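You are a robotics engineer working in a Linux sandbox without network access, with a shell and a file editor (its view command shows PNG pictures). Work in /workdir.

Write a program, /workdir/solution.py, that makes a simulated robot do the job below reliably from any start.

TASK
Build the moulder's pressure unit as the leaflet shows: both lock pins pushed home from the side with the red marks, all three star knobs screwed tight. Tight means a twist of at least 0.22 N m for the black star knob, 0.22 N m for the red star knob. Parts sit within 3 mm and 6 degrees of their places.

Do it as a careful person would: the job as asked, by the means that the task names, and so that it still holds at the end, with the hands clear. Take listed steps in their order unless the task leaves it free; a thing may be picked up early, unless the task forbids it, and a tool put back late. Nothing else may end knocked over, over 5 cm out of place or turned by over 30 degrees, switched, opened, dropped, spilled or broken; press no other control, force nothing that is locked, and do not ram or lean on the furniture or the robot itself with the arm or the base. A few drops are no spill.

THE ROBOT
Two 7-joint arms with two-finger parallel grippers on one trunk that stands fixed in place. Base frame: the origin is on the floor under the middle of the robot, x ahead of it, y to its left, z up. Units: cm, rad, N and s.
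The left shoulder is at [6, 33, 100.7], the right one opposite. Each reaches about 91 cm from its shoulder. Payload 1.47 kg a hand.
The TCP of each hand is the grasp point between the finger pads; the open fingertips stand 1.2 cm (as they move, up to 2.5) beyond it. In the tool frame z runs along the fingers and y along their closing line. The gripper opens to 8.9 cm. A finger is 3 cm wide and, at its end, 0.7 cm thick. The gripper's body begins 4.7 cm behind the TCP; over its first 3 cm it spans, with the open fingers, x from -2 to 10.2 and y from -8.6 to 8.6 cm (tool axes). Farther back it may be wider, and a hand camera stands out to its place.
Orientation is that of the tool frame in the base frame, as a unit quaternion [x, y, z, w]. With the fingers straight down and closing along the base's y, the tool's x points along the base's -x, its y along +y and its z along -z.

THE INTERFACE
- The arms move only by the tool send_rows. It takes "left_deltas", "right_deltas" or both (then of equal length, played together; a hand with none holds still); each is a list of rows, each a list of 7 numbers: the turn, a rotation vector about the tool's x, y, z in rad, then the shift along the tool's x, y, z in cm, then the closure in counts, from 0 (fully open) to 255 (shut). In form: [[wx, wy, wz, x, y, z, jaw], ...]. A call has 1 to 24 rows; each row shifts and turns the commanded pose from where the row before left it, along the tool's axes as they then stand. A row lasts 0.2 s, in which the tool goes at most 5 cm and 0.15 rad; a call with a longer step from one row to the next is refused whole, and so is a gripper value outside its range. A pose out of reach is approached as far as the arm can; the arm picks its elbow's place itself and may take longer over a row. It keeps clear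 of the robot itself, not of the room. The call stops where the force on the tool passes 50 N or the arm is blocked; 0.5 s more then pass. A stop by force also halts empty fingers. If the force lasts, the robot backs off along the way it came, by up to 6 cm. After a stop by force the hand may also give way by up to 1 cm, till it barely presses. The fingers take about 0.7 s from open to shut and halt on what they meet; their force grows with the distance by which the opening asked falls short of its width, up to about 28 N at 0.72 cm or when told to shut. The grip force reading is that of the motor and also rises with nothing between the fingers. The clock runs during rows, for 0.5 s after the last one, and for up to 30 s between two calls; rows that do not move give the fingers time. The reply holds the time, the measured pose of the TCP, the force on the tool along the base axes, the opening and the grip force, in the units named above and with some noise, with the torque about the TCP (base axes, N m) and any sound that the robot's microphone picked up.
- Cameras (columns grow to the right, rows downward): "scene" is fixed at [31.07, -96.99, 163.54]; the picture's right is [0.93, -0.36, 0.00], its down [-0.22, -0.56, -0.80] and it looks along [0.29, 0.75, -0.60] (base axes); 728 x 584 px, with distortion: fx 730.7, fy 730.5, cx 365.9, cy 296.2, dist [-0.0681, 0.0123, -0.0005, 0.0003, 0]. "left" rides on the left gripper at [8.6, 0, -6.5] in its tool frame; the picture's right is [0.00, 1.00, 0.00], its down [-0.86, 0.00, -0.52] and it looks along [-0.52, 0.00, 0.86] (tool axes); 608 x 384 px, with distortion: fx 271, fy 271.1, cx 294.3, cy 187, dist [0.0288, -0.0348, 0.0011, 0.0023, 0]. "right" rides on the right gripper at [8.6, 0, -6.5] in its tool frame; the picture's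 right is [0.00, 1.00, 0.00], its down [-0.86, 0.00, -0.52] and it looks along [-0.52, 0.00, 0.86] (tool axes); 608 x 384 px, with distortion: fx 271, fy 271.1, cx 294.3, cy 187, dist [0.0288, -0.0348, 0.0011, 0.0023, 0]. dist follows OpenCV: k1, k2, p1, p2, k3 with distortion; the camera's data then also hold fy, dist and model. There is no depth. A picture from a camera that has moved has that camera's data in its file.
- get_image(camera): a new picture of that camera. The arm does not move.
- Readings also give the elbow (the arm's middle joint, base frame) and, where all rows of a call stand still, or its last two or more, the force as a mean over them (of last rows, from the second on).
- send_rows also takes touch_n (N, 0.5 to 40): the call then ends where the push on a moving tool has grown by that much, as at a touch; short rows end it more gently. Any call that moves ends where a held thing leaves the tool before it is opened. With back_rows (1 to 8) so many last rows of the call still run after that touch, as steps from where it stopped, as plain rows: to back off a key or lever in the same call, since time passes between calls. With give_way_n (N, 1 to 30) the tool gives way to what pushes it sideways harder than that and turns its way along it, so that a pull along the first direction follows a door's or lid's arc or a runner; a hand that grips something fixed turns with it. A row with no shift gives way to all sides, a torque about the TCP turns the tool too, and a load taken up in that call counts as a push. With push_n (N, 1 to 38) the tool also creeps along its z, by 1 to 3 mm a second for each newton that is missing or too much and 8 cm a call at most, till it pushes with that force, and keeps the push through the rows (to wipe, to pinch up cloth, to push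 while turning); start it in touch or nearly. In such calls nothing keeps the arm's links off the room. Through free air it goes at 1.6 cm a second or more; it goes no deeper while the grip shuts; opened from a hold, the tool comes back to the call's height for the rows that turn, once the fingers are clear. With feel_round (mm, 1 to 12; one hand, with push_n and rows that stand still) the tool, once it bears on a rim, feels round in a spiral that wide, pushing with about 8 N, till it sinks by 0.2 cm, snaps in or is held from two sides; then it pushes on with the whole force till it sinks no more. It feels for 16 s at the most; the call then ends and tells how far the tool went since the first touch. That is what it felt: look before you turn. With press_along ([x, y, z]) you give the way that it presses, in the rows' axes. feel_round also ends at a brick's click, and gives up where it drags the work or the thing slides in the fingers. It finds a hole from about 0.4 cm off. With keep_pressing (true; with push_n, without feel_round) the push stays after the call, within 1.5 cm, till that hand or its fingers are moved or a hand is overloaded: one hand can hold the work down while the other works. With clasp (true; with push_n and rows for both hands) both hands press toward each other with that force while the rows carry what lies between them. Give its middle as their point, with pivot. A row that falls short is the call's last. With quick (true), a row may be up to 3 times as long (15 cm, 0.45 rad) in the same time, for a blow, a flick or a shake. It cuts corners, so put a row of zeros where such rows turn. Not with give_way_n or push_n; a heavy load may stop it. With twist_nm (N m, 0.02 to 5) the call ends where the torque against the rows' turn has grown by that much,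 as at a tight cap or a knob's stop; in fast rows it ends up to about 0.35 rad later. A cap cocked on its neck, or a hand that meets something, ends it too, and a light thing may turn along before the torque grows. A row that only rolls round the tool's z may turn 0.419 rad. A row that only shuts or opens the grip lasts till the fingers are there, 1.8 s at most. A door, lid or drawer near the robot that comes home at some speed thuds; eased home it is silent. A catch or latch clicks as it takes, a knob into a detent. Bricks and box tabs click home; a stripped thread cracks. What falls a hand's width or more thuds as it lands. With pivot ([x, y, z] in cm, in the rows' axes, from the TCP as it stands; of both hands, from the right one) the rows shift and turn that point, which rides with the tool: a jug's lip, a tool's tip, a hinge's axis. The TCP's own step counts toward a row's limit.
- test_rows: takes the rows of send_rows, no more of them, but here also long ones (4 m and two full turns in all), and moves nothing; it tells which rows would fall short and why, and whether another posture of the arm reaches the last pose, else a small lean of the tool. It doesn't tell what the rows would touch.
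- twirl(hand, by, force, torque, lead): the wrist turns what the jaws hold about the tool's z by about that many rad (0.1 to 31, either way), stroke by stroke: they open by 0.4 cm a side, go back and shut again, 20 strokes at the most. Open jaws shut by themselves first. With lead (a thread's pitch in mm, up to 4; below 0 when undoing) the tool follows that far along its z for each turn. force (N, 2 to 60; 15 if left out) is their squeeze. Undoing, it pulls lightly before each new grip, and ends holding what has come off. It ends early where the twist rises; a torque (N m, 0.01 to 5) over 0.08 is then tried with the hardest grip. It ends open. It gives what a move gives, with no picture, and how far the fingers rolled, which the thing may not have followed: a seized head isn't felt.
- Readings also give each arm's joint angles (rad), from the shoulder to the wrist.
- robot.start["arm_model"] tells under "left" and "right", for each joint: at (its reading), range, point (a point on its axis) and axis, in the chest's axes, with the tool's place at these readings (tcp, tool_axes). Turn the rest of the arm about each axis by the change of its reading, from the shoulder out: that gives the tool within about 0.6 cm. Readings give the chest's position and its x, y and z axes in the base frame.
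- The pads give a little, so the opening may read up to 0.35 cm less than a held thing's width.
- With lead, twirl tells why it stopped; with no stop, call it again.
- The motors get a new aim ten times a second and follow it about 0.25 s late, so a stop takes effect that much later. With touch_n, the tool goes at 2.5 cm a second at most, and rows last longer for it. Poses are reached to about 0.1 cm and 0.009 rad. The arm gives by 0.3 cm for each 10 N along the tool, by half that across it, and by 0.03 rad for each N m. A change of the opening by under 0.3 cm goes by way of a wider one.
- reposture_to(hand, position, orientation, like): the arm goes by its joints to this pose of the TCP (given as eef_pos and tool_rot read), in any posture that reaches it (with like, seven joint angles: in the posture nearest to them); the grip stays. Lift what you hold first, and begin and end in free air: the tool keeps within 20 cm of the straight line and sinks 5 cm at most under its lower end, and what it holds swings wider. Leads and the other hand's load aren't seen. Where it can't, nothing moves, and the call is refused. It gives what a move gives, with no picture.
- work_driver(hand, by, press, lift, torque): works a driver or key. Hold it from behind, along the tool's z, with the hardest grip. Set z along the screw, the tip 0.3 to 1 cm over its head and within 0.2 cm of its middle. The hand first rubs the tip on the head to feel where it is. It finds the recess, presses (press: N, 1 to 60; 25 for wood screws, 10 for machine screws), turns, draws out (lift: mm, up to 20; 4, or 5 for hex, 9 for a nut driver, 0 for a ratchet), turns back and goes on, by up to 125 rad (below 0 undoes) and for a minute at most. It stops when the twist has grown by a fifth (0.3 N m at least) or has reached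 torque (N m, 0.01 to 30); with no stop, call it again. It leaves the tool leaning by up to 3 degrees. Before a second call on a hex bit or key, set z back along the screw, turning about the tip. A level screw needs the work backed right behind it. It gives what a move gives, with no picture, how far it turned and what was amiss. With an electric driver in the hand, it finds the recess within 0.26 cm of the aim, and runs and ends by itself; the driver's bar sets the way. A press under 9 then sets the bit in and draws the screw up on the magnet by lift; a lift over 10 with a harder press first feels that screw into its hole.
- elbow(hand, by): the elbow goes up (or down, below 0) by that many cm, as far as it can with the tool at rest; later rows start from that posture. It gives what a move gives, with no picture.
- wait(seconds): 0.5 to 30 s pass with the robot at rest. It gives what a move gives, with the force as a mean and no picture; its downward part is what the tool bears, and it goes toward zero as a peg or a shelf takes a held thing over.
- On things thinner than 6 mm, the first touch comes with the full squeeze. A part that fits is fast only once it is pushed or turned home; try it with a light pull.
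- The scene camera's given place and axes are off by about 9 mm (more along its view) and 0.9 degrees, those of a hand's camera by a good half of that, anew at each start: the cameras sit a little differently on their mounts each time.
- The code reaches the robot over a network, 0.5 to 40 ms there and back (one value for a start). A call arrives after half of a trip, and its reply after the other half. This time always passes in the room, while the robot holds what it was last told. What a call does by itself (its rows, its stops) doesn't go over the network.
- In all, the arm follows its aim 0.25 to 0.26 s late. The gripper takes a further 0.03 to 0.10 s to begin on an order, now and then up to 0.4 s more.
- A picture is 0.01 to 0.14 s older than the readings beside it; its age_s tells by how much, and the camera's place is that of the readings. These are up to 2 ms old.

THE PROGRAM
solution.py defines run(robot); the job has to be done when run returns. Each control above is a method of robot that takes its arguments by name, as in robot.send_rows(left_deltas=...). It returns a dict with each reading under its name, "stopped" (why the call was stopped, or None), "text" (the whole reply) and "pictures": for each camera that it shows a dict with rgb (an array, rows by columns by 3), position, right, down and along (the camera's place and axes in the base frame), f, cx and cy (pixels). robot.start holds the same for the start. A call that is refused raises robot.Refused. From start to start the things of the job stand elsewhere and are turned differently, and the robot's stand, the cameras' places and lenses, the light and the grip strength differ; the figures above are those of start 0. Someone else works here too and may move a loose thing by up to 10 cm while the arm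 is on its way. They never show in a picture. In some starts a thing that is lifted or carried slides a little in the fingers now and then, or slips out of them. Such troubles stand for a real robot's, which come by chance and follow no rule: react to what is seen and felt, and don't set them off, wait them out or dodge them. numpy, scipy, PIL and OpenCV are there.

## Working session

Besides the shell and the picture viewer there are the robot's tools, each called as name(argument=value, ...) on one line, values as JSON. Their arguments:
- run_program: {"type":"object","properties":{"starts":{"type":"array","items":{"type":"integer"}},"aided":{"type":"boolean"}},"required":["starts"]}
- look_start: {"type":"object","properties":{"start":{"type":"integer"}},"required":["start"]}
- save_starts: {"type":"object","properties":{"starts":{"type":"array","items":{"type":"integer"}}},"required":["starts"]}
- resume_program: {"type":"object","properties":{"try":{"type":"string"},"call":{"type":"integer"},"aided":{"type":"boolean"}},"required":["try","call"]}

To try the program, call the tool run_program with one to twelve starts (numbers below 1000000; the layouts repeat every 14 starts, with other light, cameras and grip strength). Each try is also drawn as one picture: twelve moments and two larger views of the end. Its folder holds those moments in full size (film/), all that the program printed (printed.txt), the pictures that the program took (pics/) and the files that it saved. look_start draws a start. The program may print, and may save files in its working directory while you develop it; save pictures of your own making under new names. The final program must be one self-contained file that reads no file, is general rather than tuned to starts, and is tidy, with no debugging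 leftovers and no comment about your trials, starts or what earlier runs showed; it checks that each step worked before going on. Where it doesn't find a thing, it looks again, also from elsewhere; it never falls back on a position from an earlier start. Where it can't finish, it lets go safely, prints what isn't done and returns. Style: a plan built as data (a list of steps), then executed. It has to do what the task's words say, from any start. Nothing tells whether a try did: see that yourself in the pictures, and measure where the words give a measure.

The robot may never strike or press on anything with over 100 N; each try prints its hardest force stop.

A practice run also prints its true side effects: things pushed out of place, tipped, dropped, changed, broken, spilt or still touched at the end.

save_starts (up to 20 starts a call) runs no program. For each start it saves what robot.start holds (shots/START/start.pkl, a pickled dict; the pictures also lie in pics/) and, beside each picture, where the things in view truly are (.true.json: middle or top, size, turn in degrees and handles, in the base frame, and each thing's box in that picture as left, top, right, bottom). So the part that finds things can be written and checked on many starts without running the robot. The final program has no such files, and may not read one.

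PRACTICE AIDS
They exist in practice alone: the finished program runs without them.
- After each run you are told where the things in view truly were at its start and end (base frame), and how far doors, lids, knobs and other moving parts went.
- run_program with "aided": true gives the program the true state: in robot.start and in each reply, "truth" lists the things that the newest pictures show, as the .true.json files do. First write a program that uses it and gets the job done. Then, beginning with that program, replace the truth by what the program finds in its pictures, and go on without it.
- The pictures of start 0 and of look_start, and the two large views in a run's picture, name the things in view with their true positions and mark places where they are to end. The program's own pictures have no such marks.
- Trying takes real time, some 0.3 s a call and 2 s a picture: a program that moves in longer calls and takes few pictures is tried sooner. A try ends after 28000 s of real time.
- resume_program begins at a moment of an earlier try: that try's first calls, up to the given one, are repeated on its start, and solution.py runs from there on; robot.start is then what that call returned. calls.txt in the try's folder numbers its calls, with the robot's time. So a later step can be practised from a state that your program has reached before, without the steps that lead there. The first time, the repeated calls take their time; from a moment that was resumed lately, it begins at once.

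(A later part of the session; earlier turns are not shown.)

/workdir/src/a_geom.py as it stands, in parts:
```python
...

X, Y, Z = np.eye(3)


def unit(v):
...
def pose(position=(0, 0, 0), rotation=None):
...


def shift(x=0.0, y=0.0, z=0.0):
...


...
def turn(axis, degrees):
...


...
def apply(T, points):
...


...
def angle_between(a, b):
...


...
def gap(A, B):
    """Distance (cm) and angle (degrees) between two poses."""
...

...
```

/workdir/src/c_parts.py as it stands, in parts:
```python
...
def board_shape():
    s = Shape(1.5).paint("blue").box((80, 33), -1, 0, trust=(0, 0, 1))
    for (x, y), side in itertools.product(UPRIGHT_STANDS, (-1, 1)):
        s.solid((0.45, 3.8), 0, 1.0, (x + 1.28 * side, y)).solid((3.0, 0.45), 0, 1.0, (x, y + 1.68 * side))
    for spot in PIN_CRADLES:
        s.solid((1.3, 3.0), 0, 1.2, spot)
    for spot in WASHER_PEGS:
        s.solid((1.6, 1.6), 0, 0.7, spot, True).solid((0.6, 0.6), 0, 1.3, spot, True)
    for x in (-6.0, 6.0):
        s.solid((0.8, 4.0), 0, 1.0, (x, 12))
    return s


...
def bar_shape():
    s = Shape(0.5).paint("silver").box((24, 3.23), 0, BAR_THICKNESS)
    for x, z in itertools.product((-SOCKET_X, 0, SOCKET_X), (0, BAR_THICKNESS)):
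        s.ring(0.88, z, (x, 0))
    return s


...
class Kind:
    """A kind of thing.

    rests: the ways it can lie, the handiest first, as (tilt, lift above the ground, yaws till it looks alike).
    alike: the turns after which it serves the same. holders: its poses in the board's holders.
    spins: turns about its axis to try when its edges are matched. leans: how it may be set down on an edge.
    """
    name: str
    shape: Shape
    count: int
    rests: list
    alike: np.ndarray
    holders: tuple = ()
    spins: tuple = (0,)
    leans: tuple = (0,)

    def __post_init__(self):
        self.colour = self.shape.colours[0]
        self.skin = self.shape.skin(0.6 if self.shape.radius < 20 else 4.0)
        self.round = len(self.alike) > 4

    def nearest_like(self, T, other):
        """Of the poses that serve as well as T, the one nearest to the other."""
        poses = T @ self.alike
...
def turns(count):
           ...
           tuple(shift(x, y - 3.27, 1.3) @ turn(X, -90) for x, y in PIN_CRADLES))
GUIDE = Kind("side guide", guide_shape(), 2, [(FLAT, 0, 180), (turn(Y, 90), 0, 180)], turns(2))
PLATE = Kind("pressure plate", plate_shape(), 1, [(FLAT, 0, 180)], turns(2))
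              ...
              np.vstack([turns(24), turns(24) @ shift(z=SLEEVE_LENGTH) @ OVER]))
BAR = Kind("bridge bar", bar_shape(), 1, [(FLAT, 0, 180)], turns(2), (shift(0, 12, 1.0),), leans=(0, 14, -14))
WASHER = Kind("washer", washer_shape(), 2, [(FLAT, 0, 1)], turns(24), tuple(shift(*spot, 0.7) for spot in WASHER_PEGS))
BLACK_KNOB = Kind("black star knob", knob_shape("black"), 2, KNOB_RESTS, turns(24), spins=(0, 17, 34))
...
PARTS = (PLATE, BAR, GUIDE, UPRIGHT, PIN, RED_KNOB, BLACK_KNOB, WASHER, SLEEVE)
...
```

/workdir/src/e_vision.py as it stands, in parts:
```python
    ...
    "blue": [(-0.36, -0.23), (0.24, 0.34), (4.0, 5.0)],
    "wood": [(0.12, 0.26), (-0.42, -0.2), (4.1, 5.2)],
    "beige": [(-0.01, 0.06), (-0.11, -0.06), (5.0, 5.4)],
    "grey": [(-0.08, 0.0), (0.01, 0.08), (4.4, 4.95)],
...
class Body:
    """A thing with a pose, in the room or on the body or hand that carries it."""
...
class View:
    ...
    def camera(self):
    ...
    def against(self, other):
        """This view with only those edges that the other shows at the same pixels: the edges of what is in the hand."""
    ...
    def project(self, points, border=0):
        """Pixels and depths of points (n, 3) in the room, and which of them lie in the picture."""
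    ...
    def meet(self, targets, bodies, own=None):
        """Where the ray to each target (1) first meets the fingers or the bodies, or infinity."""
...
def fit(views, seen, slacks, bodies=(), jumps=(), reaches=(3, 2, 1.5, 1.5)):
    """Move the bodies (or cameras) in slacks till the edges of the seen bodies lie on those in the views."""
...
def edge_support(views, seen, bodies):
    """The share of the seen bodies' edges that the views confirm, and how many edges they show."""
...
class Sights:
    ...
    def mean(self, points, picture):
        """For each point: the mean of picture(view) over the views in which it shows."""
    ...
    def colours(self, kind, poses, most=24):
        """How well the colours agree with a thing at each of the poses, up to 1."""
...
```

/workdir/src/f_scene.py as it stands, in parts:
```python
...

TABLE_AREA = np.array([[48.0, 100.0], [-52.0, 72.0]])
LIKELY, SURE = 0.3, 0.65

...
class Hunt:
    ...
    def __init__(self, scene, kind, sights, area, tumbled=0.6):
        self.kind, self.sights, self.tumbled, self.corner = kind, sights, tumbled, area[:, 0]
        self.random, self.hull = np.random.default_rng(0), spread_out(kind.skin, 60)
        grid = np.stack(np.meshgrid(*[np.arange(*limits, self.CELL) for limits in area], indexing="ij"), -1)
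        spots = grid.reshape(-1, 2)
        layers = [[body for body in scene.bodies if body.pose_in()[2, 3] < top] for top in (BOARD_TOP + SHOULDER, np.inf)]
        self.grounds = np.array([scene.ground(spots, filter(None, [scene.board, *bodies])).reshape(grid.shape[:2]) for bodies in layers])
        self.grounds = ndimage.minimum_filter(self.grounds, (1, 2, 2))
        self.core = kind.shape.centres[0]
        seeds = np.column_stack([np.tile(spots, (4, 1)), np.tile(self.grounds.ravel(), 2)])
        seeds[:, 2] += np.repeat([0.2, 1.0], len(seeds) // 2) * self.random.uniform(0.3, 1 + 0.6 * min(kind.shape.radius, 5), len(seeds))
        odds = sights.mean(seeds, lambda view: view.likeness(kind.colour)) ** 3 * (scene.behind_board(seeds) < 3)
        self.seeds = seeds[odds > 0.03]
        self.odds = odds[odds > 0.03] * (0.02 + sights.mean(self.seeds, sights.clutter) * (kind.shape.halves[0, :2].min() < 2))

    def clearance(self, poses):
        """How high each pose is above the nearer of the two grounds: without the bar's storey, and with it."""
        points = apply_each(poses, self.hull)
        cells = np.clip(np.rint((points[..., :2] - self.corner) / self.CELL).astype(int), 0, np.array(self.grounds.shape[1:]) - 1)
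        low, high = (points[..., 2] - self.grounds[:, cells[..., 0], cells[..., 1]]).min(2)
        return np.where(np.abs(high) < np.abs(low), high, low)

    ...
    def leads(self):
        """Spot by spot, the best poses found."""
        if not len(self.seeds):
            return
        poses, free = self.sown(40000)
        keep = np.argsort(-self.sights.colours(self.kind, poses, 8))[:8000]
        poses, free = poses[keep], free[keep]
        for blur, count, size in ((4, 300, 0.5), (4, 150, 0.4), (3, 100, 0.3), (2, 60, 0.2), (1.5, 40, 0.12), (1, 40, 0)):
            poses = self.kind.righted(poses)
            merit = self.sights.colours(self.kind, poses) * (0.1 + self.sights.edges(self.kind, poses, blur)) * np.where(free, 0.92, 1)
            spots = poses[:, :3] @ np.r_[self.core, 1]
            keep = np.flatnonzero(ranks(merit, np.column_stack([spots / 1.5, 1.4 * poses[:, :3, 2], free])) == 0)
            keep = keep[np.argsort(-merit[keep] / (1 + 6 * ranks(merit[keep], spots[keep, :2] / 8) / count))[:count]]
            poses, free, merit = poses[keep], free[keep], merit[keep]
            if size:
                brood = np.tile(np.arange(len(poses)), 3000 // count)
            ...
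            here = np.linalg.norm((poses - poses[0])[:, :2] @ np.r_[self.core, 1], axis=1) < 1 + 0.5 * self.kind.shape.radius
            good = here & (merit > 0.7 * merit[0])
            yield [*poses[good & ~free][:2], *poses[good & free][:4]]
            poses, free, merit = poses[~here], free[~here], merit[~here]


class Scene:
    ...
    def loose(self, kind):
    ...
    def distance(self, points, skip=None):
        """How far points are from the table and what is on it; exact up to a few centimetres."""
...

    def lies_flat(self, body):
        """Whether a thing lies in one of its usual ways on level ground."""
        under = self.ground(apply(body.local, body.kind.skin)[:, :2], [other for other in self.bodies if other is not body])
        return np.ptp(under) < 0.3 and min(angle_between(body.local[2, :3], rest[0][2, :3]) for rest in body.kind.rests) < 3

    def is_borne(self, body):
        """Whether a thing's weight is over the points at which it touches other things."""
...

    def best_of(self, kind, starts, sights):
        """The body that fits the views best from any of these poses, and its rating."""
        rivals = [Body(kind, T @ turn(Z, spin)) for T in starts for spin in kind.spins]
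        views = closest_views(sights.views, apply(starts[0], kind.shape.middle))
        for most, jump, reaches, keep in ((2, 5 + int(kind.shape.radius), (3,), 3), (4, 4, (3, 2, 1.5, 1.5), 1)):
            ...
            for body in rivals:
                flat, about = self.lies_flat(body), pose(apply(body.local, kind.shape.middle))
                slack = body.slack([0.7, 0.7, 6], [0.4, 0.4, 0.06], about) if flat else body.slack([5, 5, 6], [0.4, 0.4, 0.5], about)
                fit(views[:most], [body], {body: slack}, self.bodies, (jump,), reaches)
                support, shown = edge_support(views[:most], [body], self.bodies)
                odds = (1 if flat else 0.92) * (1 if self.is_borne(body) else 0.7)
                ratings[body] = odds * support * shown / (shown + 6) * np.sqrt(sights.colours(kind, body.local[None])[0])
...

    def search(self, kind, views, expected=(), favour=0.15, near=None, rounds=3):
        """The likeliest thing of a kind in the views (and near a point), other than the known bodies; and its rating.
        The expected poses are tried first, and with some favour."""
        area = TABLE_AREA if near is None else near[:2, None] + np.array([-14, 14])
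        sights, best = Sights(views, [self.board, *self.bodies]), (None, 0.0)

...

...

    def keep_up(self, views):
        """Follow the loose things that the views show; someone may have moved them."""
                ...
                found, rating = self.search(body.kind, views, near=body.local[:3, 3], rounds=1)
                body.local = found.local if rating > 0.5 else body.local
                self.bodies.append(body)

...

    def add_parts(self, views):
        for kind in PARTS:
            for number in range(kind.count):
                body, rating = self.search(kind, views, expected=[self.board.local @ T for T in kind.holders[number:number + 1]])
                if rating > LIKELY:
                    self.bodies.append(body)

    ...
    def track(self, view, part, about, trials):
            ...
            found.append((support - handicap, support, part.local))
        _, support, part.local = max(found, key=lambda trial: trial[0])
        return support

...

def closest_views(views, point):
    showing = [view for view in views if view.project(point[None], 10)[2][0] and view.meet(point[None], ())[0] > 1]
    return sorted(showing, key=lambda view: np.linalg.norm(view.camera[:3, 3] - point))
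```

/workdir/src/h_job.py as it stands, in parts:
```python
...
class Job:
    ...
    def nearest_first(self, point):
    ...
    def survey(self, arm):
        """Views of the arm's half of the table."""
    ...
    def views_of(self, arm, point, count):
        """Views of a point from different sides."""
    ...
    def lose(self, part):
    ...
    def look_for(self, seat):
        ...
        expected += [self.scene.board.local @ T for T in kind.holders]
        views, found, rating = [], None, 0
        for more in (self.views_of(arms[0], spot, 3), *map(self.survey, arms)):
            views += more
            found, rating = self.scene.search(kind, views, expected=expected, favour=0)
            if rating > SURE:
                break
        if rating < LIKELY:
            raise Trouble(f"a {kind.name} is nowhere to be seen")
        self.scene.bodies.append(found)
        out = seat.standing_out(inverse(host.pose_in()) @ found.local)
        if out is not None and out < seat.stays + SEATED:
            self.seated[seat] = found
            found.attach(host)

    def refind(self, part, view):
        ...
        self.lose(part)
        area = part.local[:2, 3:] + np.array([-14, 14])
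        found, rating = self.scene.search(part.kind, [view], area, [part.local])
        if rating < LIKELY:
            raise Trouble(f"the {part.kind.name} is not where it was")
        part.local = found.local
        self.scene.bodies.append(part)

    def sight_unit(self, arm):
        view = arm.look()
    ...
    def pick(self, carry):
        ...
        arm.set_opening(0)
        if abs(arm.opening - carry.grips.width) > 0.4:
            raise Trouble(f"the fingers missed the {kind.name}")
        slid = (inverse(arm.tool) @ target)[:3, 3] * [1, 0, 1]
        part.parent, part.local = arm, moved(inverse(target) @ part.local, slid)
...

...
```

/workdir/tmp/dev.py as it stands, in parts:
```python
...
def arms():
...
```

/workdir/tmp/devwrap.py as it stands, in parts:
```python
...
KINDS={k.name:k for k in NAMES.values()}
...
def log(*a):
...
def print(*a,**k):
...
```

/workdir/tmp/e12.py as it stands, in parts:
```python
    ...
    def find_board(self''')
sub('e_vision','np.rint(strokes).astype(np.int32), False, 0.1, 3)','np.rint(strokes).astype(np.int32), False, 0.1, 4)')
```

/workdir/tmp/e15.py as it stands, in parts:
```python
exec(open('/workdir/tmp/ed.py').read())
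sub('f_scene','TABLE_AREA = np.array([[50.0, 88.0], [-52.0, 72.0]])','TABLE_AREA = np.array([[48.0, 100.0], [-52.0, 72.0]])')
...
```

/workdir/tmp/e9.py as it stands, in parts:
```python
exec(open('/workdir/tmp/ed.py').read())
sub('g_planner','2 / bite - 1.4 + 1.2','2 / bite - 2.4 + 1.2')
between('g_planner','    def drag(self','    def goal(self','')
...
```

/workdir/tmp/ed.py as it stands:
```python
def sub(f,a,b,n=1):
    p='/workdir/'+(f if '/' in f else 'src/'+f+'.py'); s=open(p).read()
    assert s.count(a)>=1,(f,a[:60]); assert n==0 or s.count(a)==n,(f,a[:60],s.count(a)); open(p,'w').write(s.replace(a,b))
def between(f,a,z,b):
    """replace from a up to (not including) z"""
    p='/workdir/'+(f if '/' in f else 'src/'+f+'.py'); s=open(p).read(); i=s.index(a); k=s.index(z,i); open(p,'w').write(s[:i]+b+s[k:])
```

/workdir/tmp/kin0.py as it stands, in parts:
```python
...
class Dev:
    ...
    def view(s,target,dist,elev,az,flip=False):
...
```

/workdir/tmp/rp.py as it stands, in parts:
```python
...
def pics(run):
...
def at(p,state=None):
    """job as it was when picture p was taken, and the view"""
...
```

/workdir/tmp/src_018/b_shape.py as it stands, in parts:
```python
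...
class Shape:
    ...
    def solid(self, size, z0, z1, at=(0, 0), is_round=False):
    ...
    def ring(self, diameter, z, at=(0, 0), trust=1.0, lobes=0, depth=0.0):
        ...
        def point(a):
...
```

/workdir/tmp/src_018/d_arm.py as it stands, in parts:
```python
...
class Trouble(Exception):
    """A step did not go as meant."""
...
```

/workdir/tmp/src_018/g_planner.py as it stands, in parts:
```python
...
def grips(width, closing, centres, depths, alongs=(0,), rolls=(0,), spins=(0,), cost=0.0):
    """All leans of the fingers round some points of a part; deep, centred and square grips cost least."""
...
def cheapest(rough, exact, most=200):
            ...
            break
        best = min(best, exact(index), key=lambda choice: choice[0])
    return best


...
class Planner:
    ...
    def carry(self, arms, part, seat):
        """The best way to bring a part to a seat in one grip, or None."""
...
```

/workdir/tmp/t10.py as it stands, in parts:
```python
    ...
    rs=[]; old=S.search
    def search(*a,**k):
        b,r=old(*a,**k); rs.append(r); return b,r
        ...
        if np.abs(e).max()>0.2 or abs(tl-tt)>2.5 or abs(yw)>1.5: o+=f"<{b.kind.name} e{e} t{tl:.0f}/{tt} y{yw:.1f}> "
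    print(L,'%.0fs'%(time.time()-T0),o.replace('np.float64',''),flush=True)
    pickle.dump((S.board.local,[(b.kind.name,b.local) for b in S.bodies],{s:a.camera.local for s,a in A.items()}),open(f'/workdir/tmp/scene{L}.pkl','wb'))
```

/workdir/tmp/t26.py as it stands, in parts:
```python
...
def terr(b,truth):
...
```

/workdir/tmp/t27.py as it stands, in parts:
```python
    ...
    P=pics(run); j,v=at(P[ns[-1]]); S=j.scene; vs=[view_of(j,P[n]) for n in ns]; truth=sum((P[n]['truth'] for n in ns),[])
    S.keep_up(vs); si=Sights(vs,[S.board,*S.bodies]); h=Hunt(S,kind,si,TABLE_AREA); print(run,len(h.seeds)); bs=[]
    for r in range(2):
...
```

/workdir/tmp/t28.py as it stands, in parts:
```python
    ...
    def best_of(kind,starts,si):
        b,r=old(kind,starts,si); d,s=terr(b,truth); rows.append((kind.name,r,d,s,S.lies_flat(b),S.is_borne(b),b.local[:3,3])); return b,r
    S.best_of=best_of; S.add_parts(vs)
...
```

View /workdir/tmp/a.png

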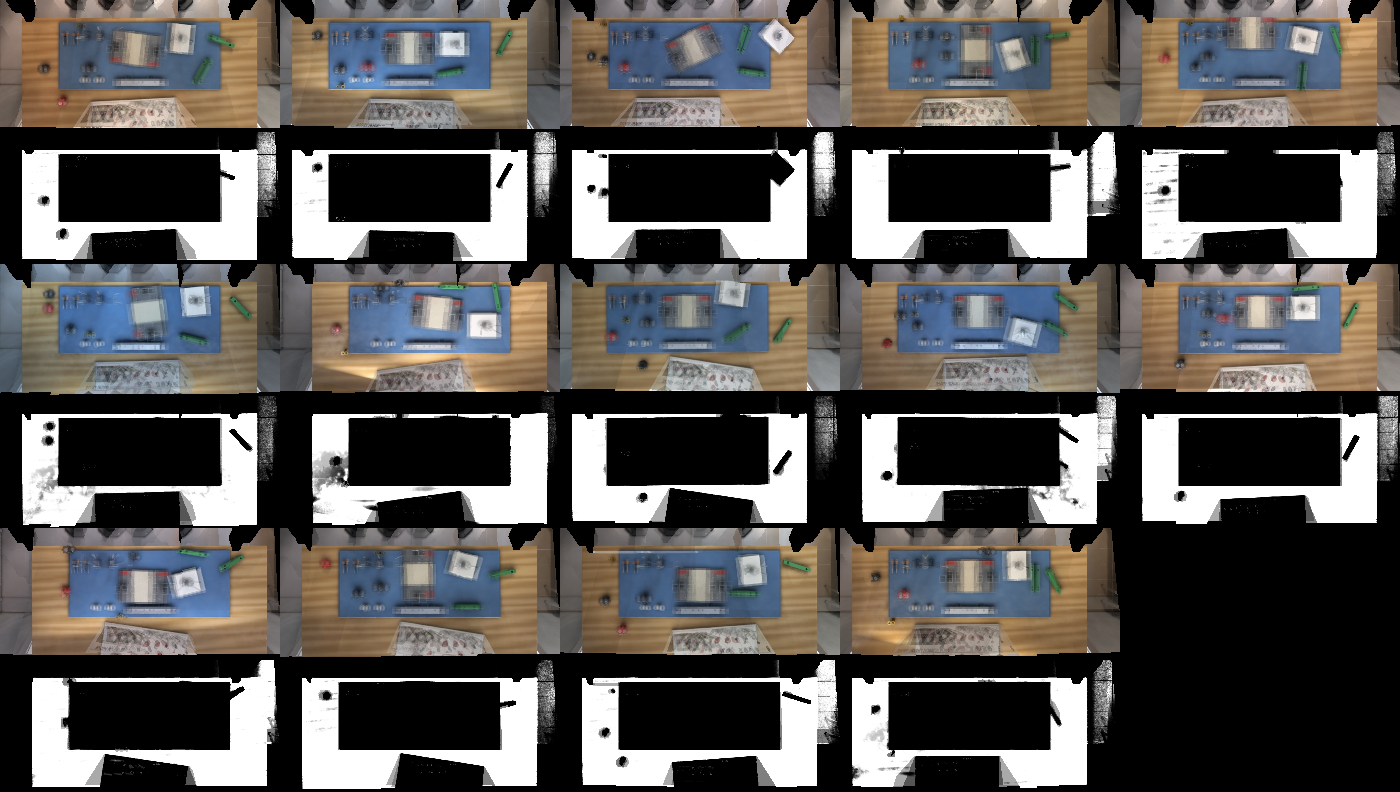

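```bash
cd /workdir; export OMP_NUM_THREADS=1 OPENBLAS_NUM_THREADS=1; cat > tmp/e16.py <<'E'
exec(open('/workdir/tmp/ed.py').read())
sub('e_vision','''    "wood": [(0.12, 0.26), (-0.42, -0.2), (4.1, 5.2)],
''','')
sub('f_scene','''TABLE_AREA = np.array([[48.0, 100.0], [-52.0, 72.0]])
''','''WORKSPACE = np.array([[48.0, 100.0], [-52.0, 72.0]])
TABLE_ROUND_BOARD = np.array([[-19.6, 28.0], [-55.0, 55.0]])
''')
sub('f_scene','''        area = TABLE_AREA if near is None else near[:2, None] + np.array([-14, 14])
''','''        table = self.board.local[:2, 3:] + TABLE_ROUND_BOARD
        area = table if near is None else np.clip(near[:2, None] + np.array([-14, 14]), table[:, :1], table[:, 1:])
''')
sub('f_scene','TABLE_AREA','WORKSPACE',0)
sub('f_scene','self.kind, self.sights, self.tumbled, self.corner = kind, sights, tumbled, area[:, 0]','self.kind, self.sights, self.tumbled, self.area = kind, sights, tumbled, area')
sub('f_scene','points[..., :2] - self.corner','points[..., :2] - self.area[:, 0]')
sub('f_scene','''            spots = poses[:, :3] @ np.r_[self.core, 1]
''','''            spots = poses[:, :3] @ np.r_[self.core, 1]
            merit *= ((spots[:, :2] > self.area[:, 0]) & (spots[:, :2] < self.area[:, 1])).all(1)
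''')
sub('f_scene','''            good = here & (merit > 0.7 * merit[0])
''','''            good = here & (merit >= 0.7 * merit[0])
''')
sub('f_scene','''    def add_parts(self, views):
        for kind in PARTS:
            for number in range(kind.count):
                body, rating = self.search(kind, views, expected=[self.board.local @ T for T in kind.holders[number:number + 1]])
                if rating > LIKELY:''','''    def add_parts(self, views):
        for kind in PARTS:
            for number in range(kind.count):
                body, rating = self.search(kind, views, [self.board.local @ T for T in kind.holders[number:number + 1]])
                if rating > CREDIBLE:''')
sub('f_scene','LIKELY, SURE = 0.3, 0.65','LIKELY, CREDIBLE, SURE = 0.3, 0.45, 0.62')
sub('f_scene','if rating > 0.5 else','if rating > CREDIBLE else')
E
python tmp/e16.py; sed -i 's/TABLE_AREA/WORKSPACE/' tmp/t26.py tmp/t27.py; (python tmp/t28.py '(2,5,6,3,4)' > tmp/o1.txt 2>&1 &  python tmp/t28.py '(7,10,13,0,9)' > tmp/o2.txt 2>&1; wait); cat tmp/o1.txt tmp/o2.txt | cut -c1-450
```

```text
2 79s n 15 bad []
      pressure plate 0.43 err[ 0.21 -0.24 -0.15] t3/5   
5 42s n 15 bad [('side guide', 'err[-0.09 -0.09  0.22] t2/0')]
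      upright 0.54 err[-0.01 -0.05  0.03] t0/0 flat borne 
      upright 0.53 err[-0.02 -0.02  0.05] t0/0 flat borne 
  MISSING side guide [([63.5, 59.4, 75.1], 0), ([78.2, 35.7, 76.1], 0)] [('0.92', 'err[ 0.02 -0.04  0.03] t1/0'), ('0.79', 'err[-0.09 -0.09  0.22] t2/0')]
6 41s n 15 bad []
3 47s n 15 bad []
4 41s n 15 bad []
7 56s n 15 bad []
10 61s n 15 bad []
13 40s n 15 bad []
0 40s n 15 bad []
9 42s n 15 bad []
```

```bash
cd /workdir; export OMP_NUM_THREADS=1 OPENBLAS_NUM_THREADS=1; cat > tmp/e17.py <<'E'
exec(open('/workdir/tmp/ed.py').read())
between('f_scene','    def lies_flat','    def is_borne','''    def lies_flat(self, body):
        """Whether a thing lies on something in one of its usual ways."""
        lean = min(angle_between(body.local[2, :3], rest[0][2, :3]) for rest in body.kind.rests)
        return lean < 1.5 and abs(self.distance(apply(body.local, body.kind.skin), body).min()) < 0.18

''')
sub('f_scene','''        rivals = [Body(kind, T @ turn(Z, spin)) for T in starts for spin in kind.spins]
''','''        flat = {Body(kind, T @ turn(Z, spin)): self.lies_flat(Body(kind, T)) for T in starts for spin in kind.spins}
        rivals = list(flat)
''')
sub('f_scene','''                flat, about = self.lies_flat(body), pose(apply(body.local, kind.shape.middle))
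                slack = body.slack([0.7, 0.7, 6], [0.4, 0.4, 0.06], about) if flat else body.slack([5, 5, 6], [0.4, 0.4, 0.5], about)
''','''                lean, rise = (0.5, 0.06) if flat[body] else (5, 0.5)
                slack = body.slack([lean, lean, 6], [0.4, 0.4, rise], pose(apply(body.local, kind.shape.middle)))
''')
sub('f_scene','(1 if flat else 0.92)','(1 if flat[body] else 0.92)')
between('h_job','        views, found, rating = [], None, 0','        self.scene.bodies.append(found)','''        views, found, rating = [], None, 0
        for more in (self.views_of(arms[0], spot, 3), *map(self.survey, arms)):
            views += more
            self.scene.keep_up(views)
            found, rating = self.scene.search(kind, views, expected, favour=0)
            if LIKELY < rating < SURE:
                views += self.views_of(self.nearest_first(found.local[:3, 3])[0], apply(found.local, kind.shape.middle), 3)
                found, rating = self.scene.search(kind, views, [found.local], favour=0)
            if rating > CREDIBLE:
                break
        if rating < LIKELY:
            raise Trouble(f"a {kind.name} is nowhere to be seen")
''')
sub('h_job','''        area = part.local[:2, 3:] + np.array([-14, 14])
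        found, rating = self.scene.search(part.kind, [view], area, [part.local])
        if rating < LIKELY:''','''        found, rating = self.scene.search(part.kind, [view], [part.local], near=part.local[:3, 3], rounds=1)
        if rating < CREDIBLE:''')
sub('h_job','''        part.local = found.local
        self.scene.bodies.append(part)
''','''        part.local = found.local
        self.scene.keep_up([view])
        self.scene.bodies.append(part)
''')
sub('h_job','''        if abs(arm.opening - carry.grips.width) > 0.4:
''','''        if abs(arm.opening - carry.grips.width) > 0.4:
            self.lose(part)
''')
E
python tmp/e17.py; cat > tmp/t30.py <<'E'
exec(open('/workdir/tmp/t26.py').read().split("if __name__")[0])
import re
for run in sys.argv[1:]:
    P=pics(run); L=open(f'/workdir/runs/{run}/log.txt').read().splitlines(); out=[]; t0=time.time()
    for a,b in zip(L,L[1:]):
        m=re.search(r'search (.*) #(\d+) ([\d.]+)',b); q=re.search(r'pick .* at \[(.*?)\]',a)
        if m and q:
            kind=KINDS[m[1]]; p=P[int(m[2])]; j,v=at(p); S=j.scene; w=np.array(q[1].split(),float)
            part=min(S.loose(kind),key=lambda b:np.linalg.norm(b.local[:3,3]-w)); S.bodies.remove(part)
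            f,r=S.search(kind,[v],[part.local],near=part.local[:3,3],rounds=1)
            before={b:b.local for b in S.bodies}; S.keep_up([v])
            mv=[(b.kind.name,round(gap(b.local,before[b])[0],1),terr(b,p['truth'])) for b in S.bodies if gap(b.local,before[b])[0]>0.25]
            e=against(f,p['truth'])[0] if f else np.ones(3)
            if r<0.6 or np.abs(e).max()>0.15 or mv: print('  ',run,m[1],m[2],'old',m[3],'new %.2f'%r,f and terr(f,p['truth']),re.search(r'err\[.*?\]',b)[0] if 'err' in b else '',mv)
            out.append(r)
    print(run,len(out),'%.0fs'%(time.time()-t0),flush=True)
E
(python tmp/t30.py 018_start31 018_start38 018_start30 016_start7 > tmp/o1.txt 2>&1 &  python tmp/t30.py 018_start29 018_start36 018_start34 016_start5 > tmp/o2.txt 2>&1; wait); cat tmp/o1.txt tmp/o2.txt | sed 's/np.float64//g' | cut -c1-330
```

```text
   018_start31 lock pin 28 old 0.88 new 0.83 err[ 0.04  0.   -0.17] t94/90 err[0.09 0.   0.02] []
   018_start31 red star knob 82 old 0.92 new 0.93 err[0.09 0.09 0.18] t0/0 err[0.16 0.05 0.21] []
018_start31 15 8s
   018_start38 lock pin 35 old 0.86 new 0.82 err[-0.01 -0.05  0.28] t89/90 err[-0.01 -0.04  0.04] []
   018_start38 bridge bar 61 old 0.40 new 0.15 err[-0.    0.05  0.02] t0/0 err[-0.02  3.82  0.  ] []
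   018_start38 bridge bar 62 old 0.68 new 0.65 err[ 0.    3.94 -0.01] t1/0 err[ 0.   -0.88 -0.  ] []
   018_start38 bridge bar 63 old 0.68 new 0.76 err[-0.03 -0.85 -0.02] t1/0 err[-0.03 -0.85 -0.02] []
018_start38 18 12s
   018_start30 bridge bar 16 old 0.60 new 0.24 err[-0.46  8.51  5.63] t37/0 err[ 0.04  0.07 -0.01] []
018_start30 3 3s
   016_start7 lock pin 22 old 0.82 new 0.77 err[-0.05  0.01  0.17] t90/90 err[-0.04  0.02 -0.02] []
   016_start7 lock pin 27 old 0.83 new 0.78 err[0.01 0.   0.2 ] t89/90 err[0.02 0.01 0.01] []
   016_start7 red star knob 69 old 0.83 new 0.81 err[ 0.06 -0.    0.17] t0/0 err[ 0.07 -0.07  0.22] []
016_start7 17 9s
   018_start29 lock pin 35 old 0.87 new 0.84 err[0.02 0.02 0.21] t89/90 err[0.02 0.02 0.08] []
   018_start29 bridge bar 59 old 0.72 new 0.20 err[-1.29  8.36  4.61] t38/0 err[ 0.04  0.01 -0.01] []
018_start29 17 11s
   018_start36 lock pin 24 old 0.94 new 0.83 err[-0.   -0.    0.17] t91/90 err[-0.01  0.    0.01] []
   018_start36 lock pin 32 old 0.89 new 0.81 err[ 0.02 -0.01  0.16] t91/90 err[ 0.01 -0.    0.05] []
018_start36 11 3s
018_start34 2 1s
   016_start5 lock pin 22 old 0.83 new 0.81 err[ 0.13 -0.03 -0.16] t90/90 err[0.01 0.01 0.01] []
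   016_start5 lock pin 26 old 0.92 new 0.85 err[ 0.03 -0.02  0.2 ] t91/90 err[ 0.02 -0.02  0.03] []
016_start5 14 5s
```

```bash
cd /workdir; export OMP_NUM_THREADS=1 OPENBLAS_NUM_THREADS=1; cat > tmp/e18.py <<'E'
exec(open('/workdir/tmp/ed.py').read())
between('f_scene','    def lies_flat','    def is_borne','''    def lies_flat(self, body):
        """Whether a thing lies on something in one of its usual ways."""
        kind = body.kind
        usual = np.array([rest[0] for rest in kind.rests] + list(kind.holders))
        lean = np.abs(np.arcsin(usual[:, 2, :3].clip(-1, 1)) - np.arcsin(body.local[2, :3].clip(-1, 1)))[:, 2 * kind.round:]
        return lean.max(1).min() < 0.03 and abs(self.distance(apply(body.local, kind.skin), body).min()) < 0.18

''')
sub('c_parts','s.solid((1.3, 3.0), 0, 1.2, spot)','s.solid((1.3, 3.0), 0, 1.05, spot)')
s=open('/workdir/src/f_scene.py').read(); i=s.index('def closest_views')
open('/workdir/src/f_scene.py','w').write(s[:i]+'''def closest_views(views, point):
    """The views, with those that show a point first and the closest foremost."""
    def hidden(view):
        return not (view.project(point[None], 10)[2][0] and view.meet(point[None], ())[0] > 1)

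    return sorted(views, key=lambda view: (hidden(view), np.linalg.norm(view.camera[:3, 3] - point)))
''')
E
python tmp/e18.py; (python tmp/t30.py 018_start31 018_start38 018_start30 016_start7 > tmp/o1.txt 2>&1 &  python tmp/t30.py 018_start29 018_start36 018_start34 016_start5 > tmp/o2.txt 2>&1; wait); cat tmp/o1.txt tmp/o2.txt | sed 's/np.float64//g' | cut -c1-330
```

```text
   018_start31 red star knob 82 old 0.92 new 0.93 err[0.09 0.09 0.18] t0/0 err[0.16 0.05 0.21] []
018_start31 15 7s
   018_start38 bridge bar 62 old 0.68 new 0.65 err[ 0.    3.94 -0.01] t1/0 err[ 0.   -0.88 -0.  ] []
   018_start38 bridge bar 63 old 0.68 new 0.76 err[-0.03 -0.85 -0.02] t1/0 err[-0.03 -0.85 -0.02] []
018_start38 18 11s
018_start30 3 1s
   016_start7 black star knob 64 old 0.56 new 0.61 err[ 0.12 -0.02  0.15] t90/90 err[ 0.11 -0.02  0.15] []
   016_start7 red star knob 69 old 0.83 new 0.81 err[ 0.06 -0.    0.17] t0/0 err[ 0.07 -0.07  0.22] []
016_start7 17 14s
018_start29 17 9s
018_start36 11 4s
018_start34 2 1s
016_start5 14 5s
```

```bash
cd /workdir; export OMP_NUM_THREADS=1 OPENBLAS_NUM_THREADS=1; grep -n -A14 "== 10 " runs/018_start38/log.txt | cut -c1-200; python tmp/show.py 018_start38 61 62 63
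```

```text
117:[293 452s] == 10 put on the bridge bar real 595
118-[293 452s]  pick bridge bar left 5.6 at [81.5  14.55 76.02] (10,-9 h-84) (10,-9 h-93)
119-[300 469s]   search bridge bar #61 0.40 (array([81.49, 18.33, 76.  ]), 'err[-0.02  3.82  0.  ] t1/0 y0.0')
120-[300 469s]   replan 4.37
121-[300 469s]  pick bridge bar left 2.3 at [81.49 18.33 76.  ] (20,-10 h-80) (20,-9 h-73)
122-[305 476s]   search bridge bar #62 0.68 (array([81.51, 13.62, 76.  ]), 'err[ 0.   -0.88 -0.  ] t1/0 y0.1')
123-[305 476s]   replan 4.45
124-[305 476s]  pick bridge bar left 5.4 at [81.51 13.62 76.  ] (19,-10 h-83) (19,-10 h-92)
125-[310 487s]   search bridge bar #63 0.68 (array([81.48, 13.65, 75.98]), 'err[-0.03 -0.85 -0.02] t1/0 y0.0')
126-[313 492s]    shut 3.33 before [ 0.04 -0.05  0.09] after [-0.11  0.1   0.05 -0.02 -0.08  0.02] F [ 0.1 -0.8  0.7]
127-[313 492s]   picked 3.33
128-[316 501s]    touch 3 short [ 0.05 -0.07  0.91] F [ 0.1  0.7 -0.2]
129-[329 518s]   search bridge bar #66 0.92 (array([81.37, 26.36, 75.69]), 'err[-0.03 -0.01 -0.01] t3/3 y0.2')
130-[329 518s]  pick bridge bar left 2.7 at [81.37 26.36 75.69] (23,-9 h-85) (20,-9 h-72)
131-[334 526s]   search bridge bar #67 1.01 (array([81.37, 26.37, 75.71]), 'err[-0.04 -0.01  0.01] t3/3 y0.2')
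```

View /workdir/tmp/a.png

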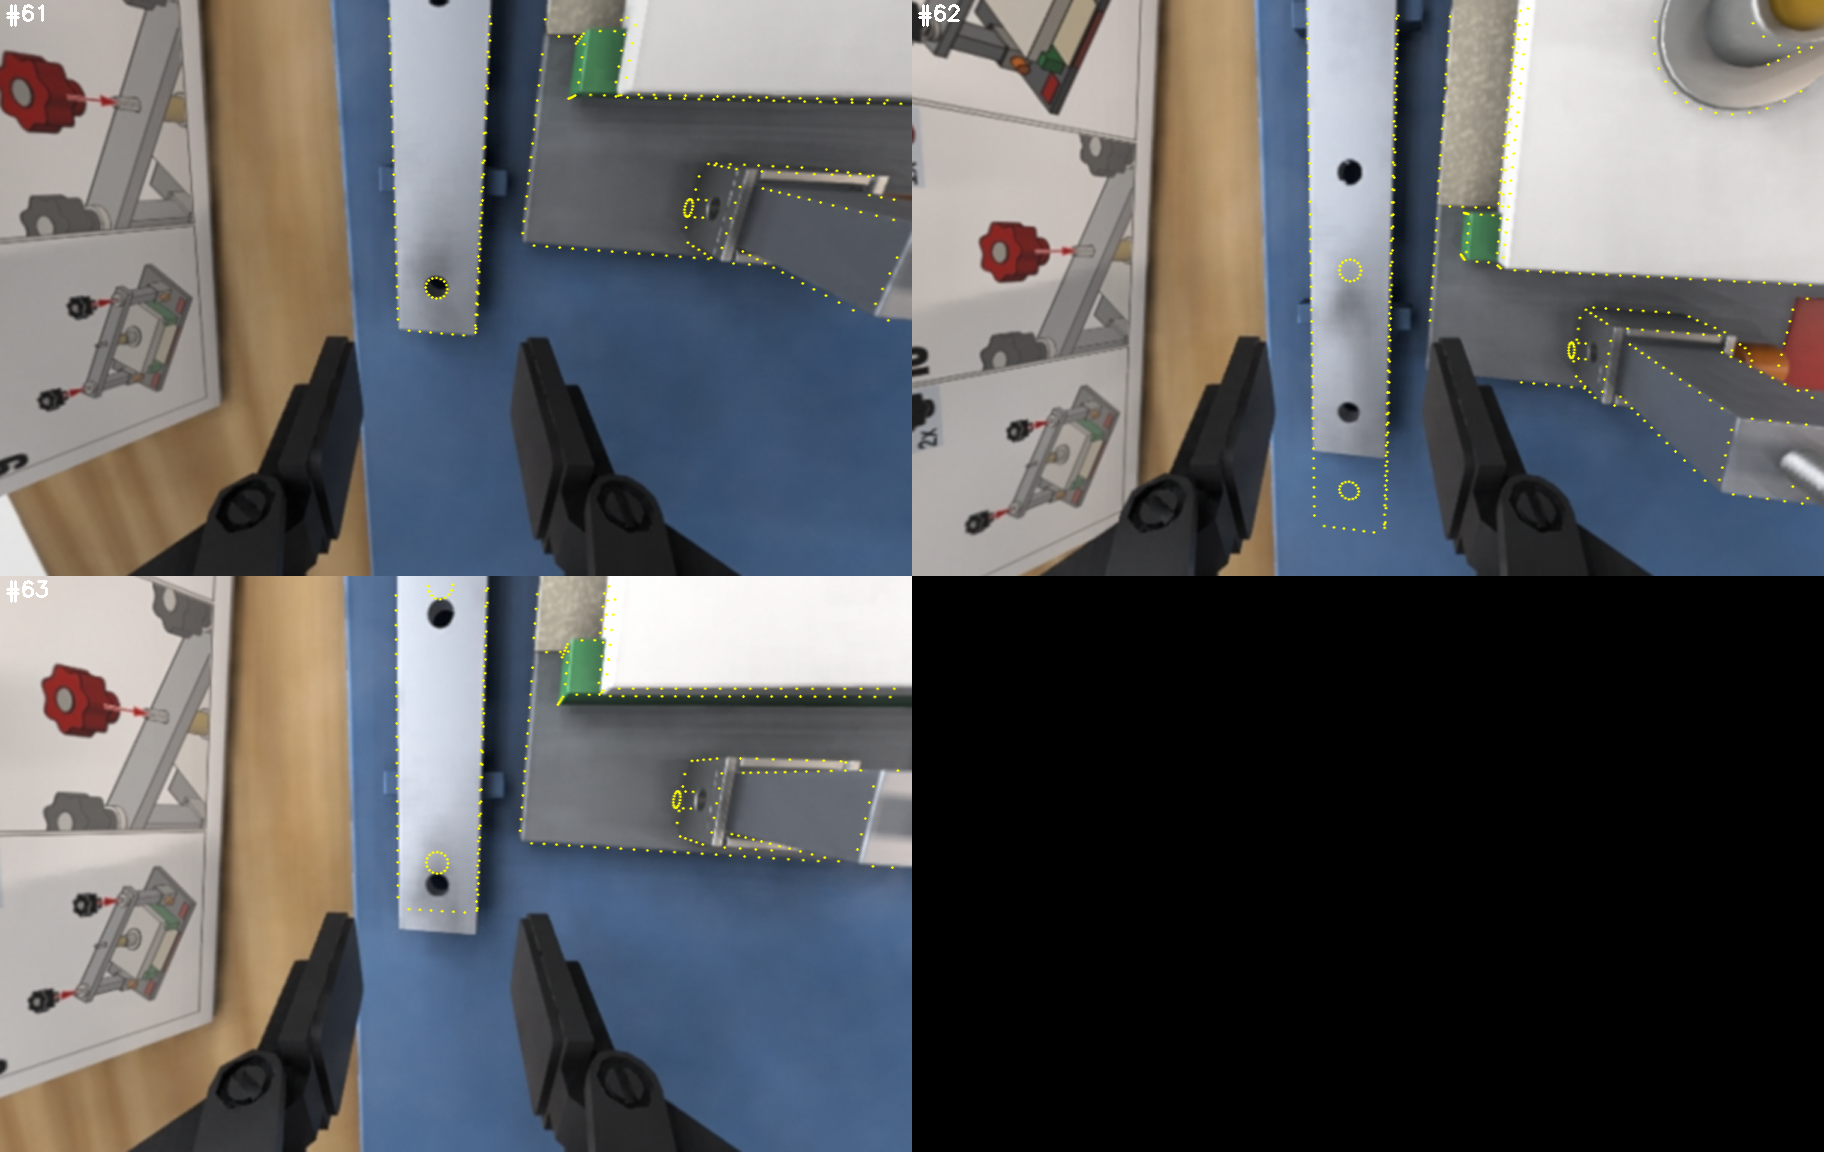

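```bash
cd /workdir; export OMP_NUM_THREADS=1 OPENBLAS_NUM_THREADS=1; cat > tmp/e19.py <<'E'
exec(open('/workdir/tmp/ed.py').read())
between('f_scene','    def lies_flat','    def search','''    def lies_flat(self, kind, T):
        """Whether a thing at a pose lies on something in one of its usual ways."""
        usual = np.array([rest[0] for rest in kind.rests] + list(kind.holders))
        lean = np.abs(np.arcsin(usual[:, 2, :3].clip(-1, 1)) - np.arcsin(T[2, :3].clip(-1, 1)))[:, 2 * kind.round:]
        return lean.max(1).min() < 0.03 and abs(self.distance(apply(T, kind.skin)).min()) < 0.18

    def is_borne(self, kind, T):
        """Whether the weight of a thing at a pose is over the points at which it touches other things."""
        points = apply(T, kind.skin)
        distances = self.distance(points)
        touching = points[distances < 0.4, :2].astype(np.float32)
        return abs(distances.min()) < 0.4 and cv2.pointPolygonTest(cv2.convexHull(touching), points.mean(0)[:2].tolist(), True) > -0.6

    def best_of(self, kind, starts, sights):
        """The body that fits the views best from any of these poses, and its rating."""
        closest = closest_views(sights.views, apply(starts[0], kind.shape.middle))

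        def fitted(start, flat, count=2, jump=5 + int(kind.shape.radius), reaches=(3,)):
            body, (lean, rise) = Body(kind, start), (0.5, 0.06) if flat else (5, 0.5)
            slack = body.slack([lean, lean, 6], [0.4, 0.4, rise], pose(apply(start, kind.shape.middle)))
            fit(closest[:count], [body], {body: slack}, self.bodies, (jump,), reaches)
            support, shown = edge_support(closest[:count], [body], self.bodies)
            odds = (1 if flat else 0.92) * (1 if self.is_borne(kind, body.local) else 0.7) * shown / (shown + 6)
            return odds * support * np.sqrt(sights.colours(kind, body.local[None])[0]), body.local, flat

        rivals = [fitted(T @ turn(Z, spin), self.lies_flat(kind, T)) for T in starts for spin in kind.spins]
        _, T, flat = max(rivals, key=FIRST)
        rivals += [fitted(T @ pose(slide), flat) for slide in kind.slides]
        finalists = sorted(rivals, key=FIRST)[-3:]
        rating, T, _ = max((fitted(T, flat, 4, 4, (3, 2, 1.5, 1.5)) for _, T, flat in finalists), key=FIRST)
        return Body(kind, T), rating

''')
sub('f_scene','key=lambda trial: trial[0]','key=FIRST')
sub('g_planner','key=lambda choice: choice[0]','key=FIRST',0)
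sub('a_geom','X, Y, Z = np.eye(3)\n','X, Y, Z = np.eye(3)\nFIRST = operator.itemgetter(0)\n')
sub('c_parts','''    spins: turns about its axis to try when its edges are matched. leans''','''    spins, slides: turns about its axis and shifts to try when its edges are matched.
    leans''')
sub('c_parts','''    spins: tuple = (0,)
''','''    spins: tuple = (0,)
    slides: tuple = ()
''')
sub('c_parts','(turn(Y, 90), 0, 180)], turns(2))','(turn(Y, 90), 0, 180)], turns(2),\n             slides=tuple(np.outer(np.arange(-4, 4.1, 0.8), Y)))')
sub('c_parts','(shift(0, 12, 1.0),), leans=(0, 14, -14))','(shift(0, 12, 1.0),),\n           slides=tuple(np.outer(np.arange(-8, 8.1, 0.8), X)), leans=(0, 14, -14))')
sub('c_parts','s.ring(0.88, z, (x, 0))','s.ring(0.88, z, (x, 0), 1.3)')
E
python tmp/e19.py; sed -i 's/S.lies_flat(b),S.is_borne(b)/S.lies_flat(kind,b.local),S.is_borne(kind,b.local)/' tmp/t28.py; (python tmp/t30.py 018_start31 018_start38 018_start30 016_start7 > tmp/o1.txt 2>&1 &  python tmp/t30.py 018_start29 018_start36 018_start34 016_start5 > tmp/o2.txt 2>&1; wait); cat tmp/o1.txt tmp/o2.txt | sed 's/np.float64//g' | cut -c1-330;  (python tmp/t10.py 'range(0,7)' > tmp/o1.txt 2>&1 &  python tmp/t10.py 'range(7,14)' > tmp/o2.txt 2>&1; wait); cat tmp/o1.txt tmp/o2.txt | sed 's/.*board//' | cut -c1-320
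```

```text
   018_start31 red star knob 82 old 0.92 new 0.93 err[0.09 0.09 0.18] t0/0 err[0.16 0.05 0.21] []
018_start31 15 10s
018_start38 18 15s
018_start30 3 1s
   016_start7 black star knob 64 old 0.56 new 0.61 err[ 0.12 -0.02  0.15] t90/90 err[ 0.11 -0.02  0.15] []
   016_start7 red star knob 69 old 0.83 new 0.81 err[ 0.06 -0.    0.17] t0/0 err[ 0.07 -0.07  0.22] []
016_start7 17 14s
018_start29 17 13s
018_start36 11 5s
018_start34 2 1s
016_start5 14 6s
 [0.08 0.03] -90.0 n15 min 0.71 
 [0.05 0.05] -90.0 n15 min 0.70 
 [0.01 0.08] -90.0 n15 min 0.61 
 [0.03 0.03] -90.0 n15 min 0.70 
 [-0.02 -0.01] -90.1 n15 min 0.69 
 [0.03 0.05] -90.0 n15 min 0.63 
 [0.02 0.16] -89.9 n15 min 0.66 <upright e[-0.01  0.04  0.03] t1/0 y-1.6> 
 [-0.05 -0.01] -89.5 n15 min 0.64 <upright e[ 0.   -0.01  0.  ] t0/0 y1.6> 
 [0.07 0.19] -90.4 n15 min 0.66 
 [0.03 0.01] -90.0 n15 min 0.73 
 [-0.03  0.13] -90.0 n15 min 0.60 <upright e[-0.03  0.03  0.03] t1/0 y-2.0> 
 [0.01 0.14] -90.0 n15 min 0.75 
 [0.01 0.09] -90.0 n15 min 0.64 
 [-0.01  0.02] -90.0 n15 min 0.73 
```

```bash
cd /workdir; export OMP_NUM_THREADS=1 OPENBLAS_NUM_THREADS=1
cat tmp/t25.py
```

```text
exec(open('/workdir/tmp/t11.py').read().split('def cdesc')[0])
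def cd(c): return f"{c.arm.side[0]}{c.cost:.1f}{desc(c.part.pose_in()@c.grip,c.arm)}"
for L in eval(sys.argv[1]):
    A,S=scene_of(L); P=Planner(S); AR=list(A.values()); o=f"L{L} "; t0=time.time()
    for st in PLAN[1:16]:
        seat=st.arguments[0]
        for k in range(4):
            leg=P.next_leg(AR,S.loose(seat.kind),seat); c=leg.carry
            if leg.stop is seat: break
            o+=f"[{'drag' if leg.stop is None else 'via'} {seat.kind.name[-4:]} {leg.cost:.1f} {cd(c)} {(c.goal-c.part.local@c.grip)[:2,3].round()}] "
            c.part.local=moved(c.goal@inverse(c.grip),-.3*Z) if leg.stop is None else S.board.local@leg.stop.home
        if st is PLAN[1]: continue
        o+=(seat.kind.name.split()[-1][:3]+':'+cd(c)+' ')*int(c.cost>2.2 or seat.kind is BAR)
        c.part.parent=S.one(seat.host); c.part.local=seat.home
        if seat.kind is PIN and not P.push(AR,c.part,seat): o+='push NONE '
    for st in PLAN[16:]:
        seat=st.arguments[0]; p=[b for b in S.bodies if b.local is seat.home][0]
        if not P.push(AR,p,seat): o+='late push NONE '
    print(o,'%.0fs'%(time.time()-t0),flush=True)
```

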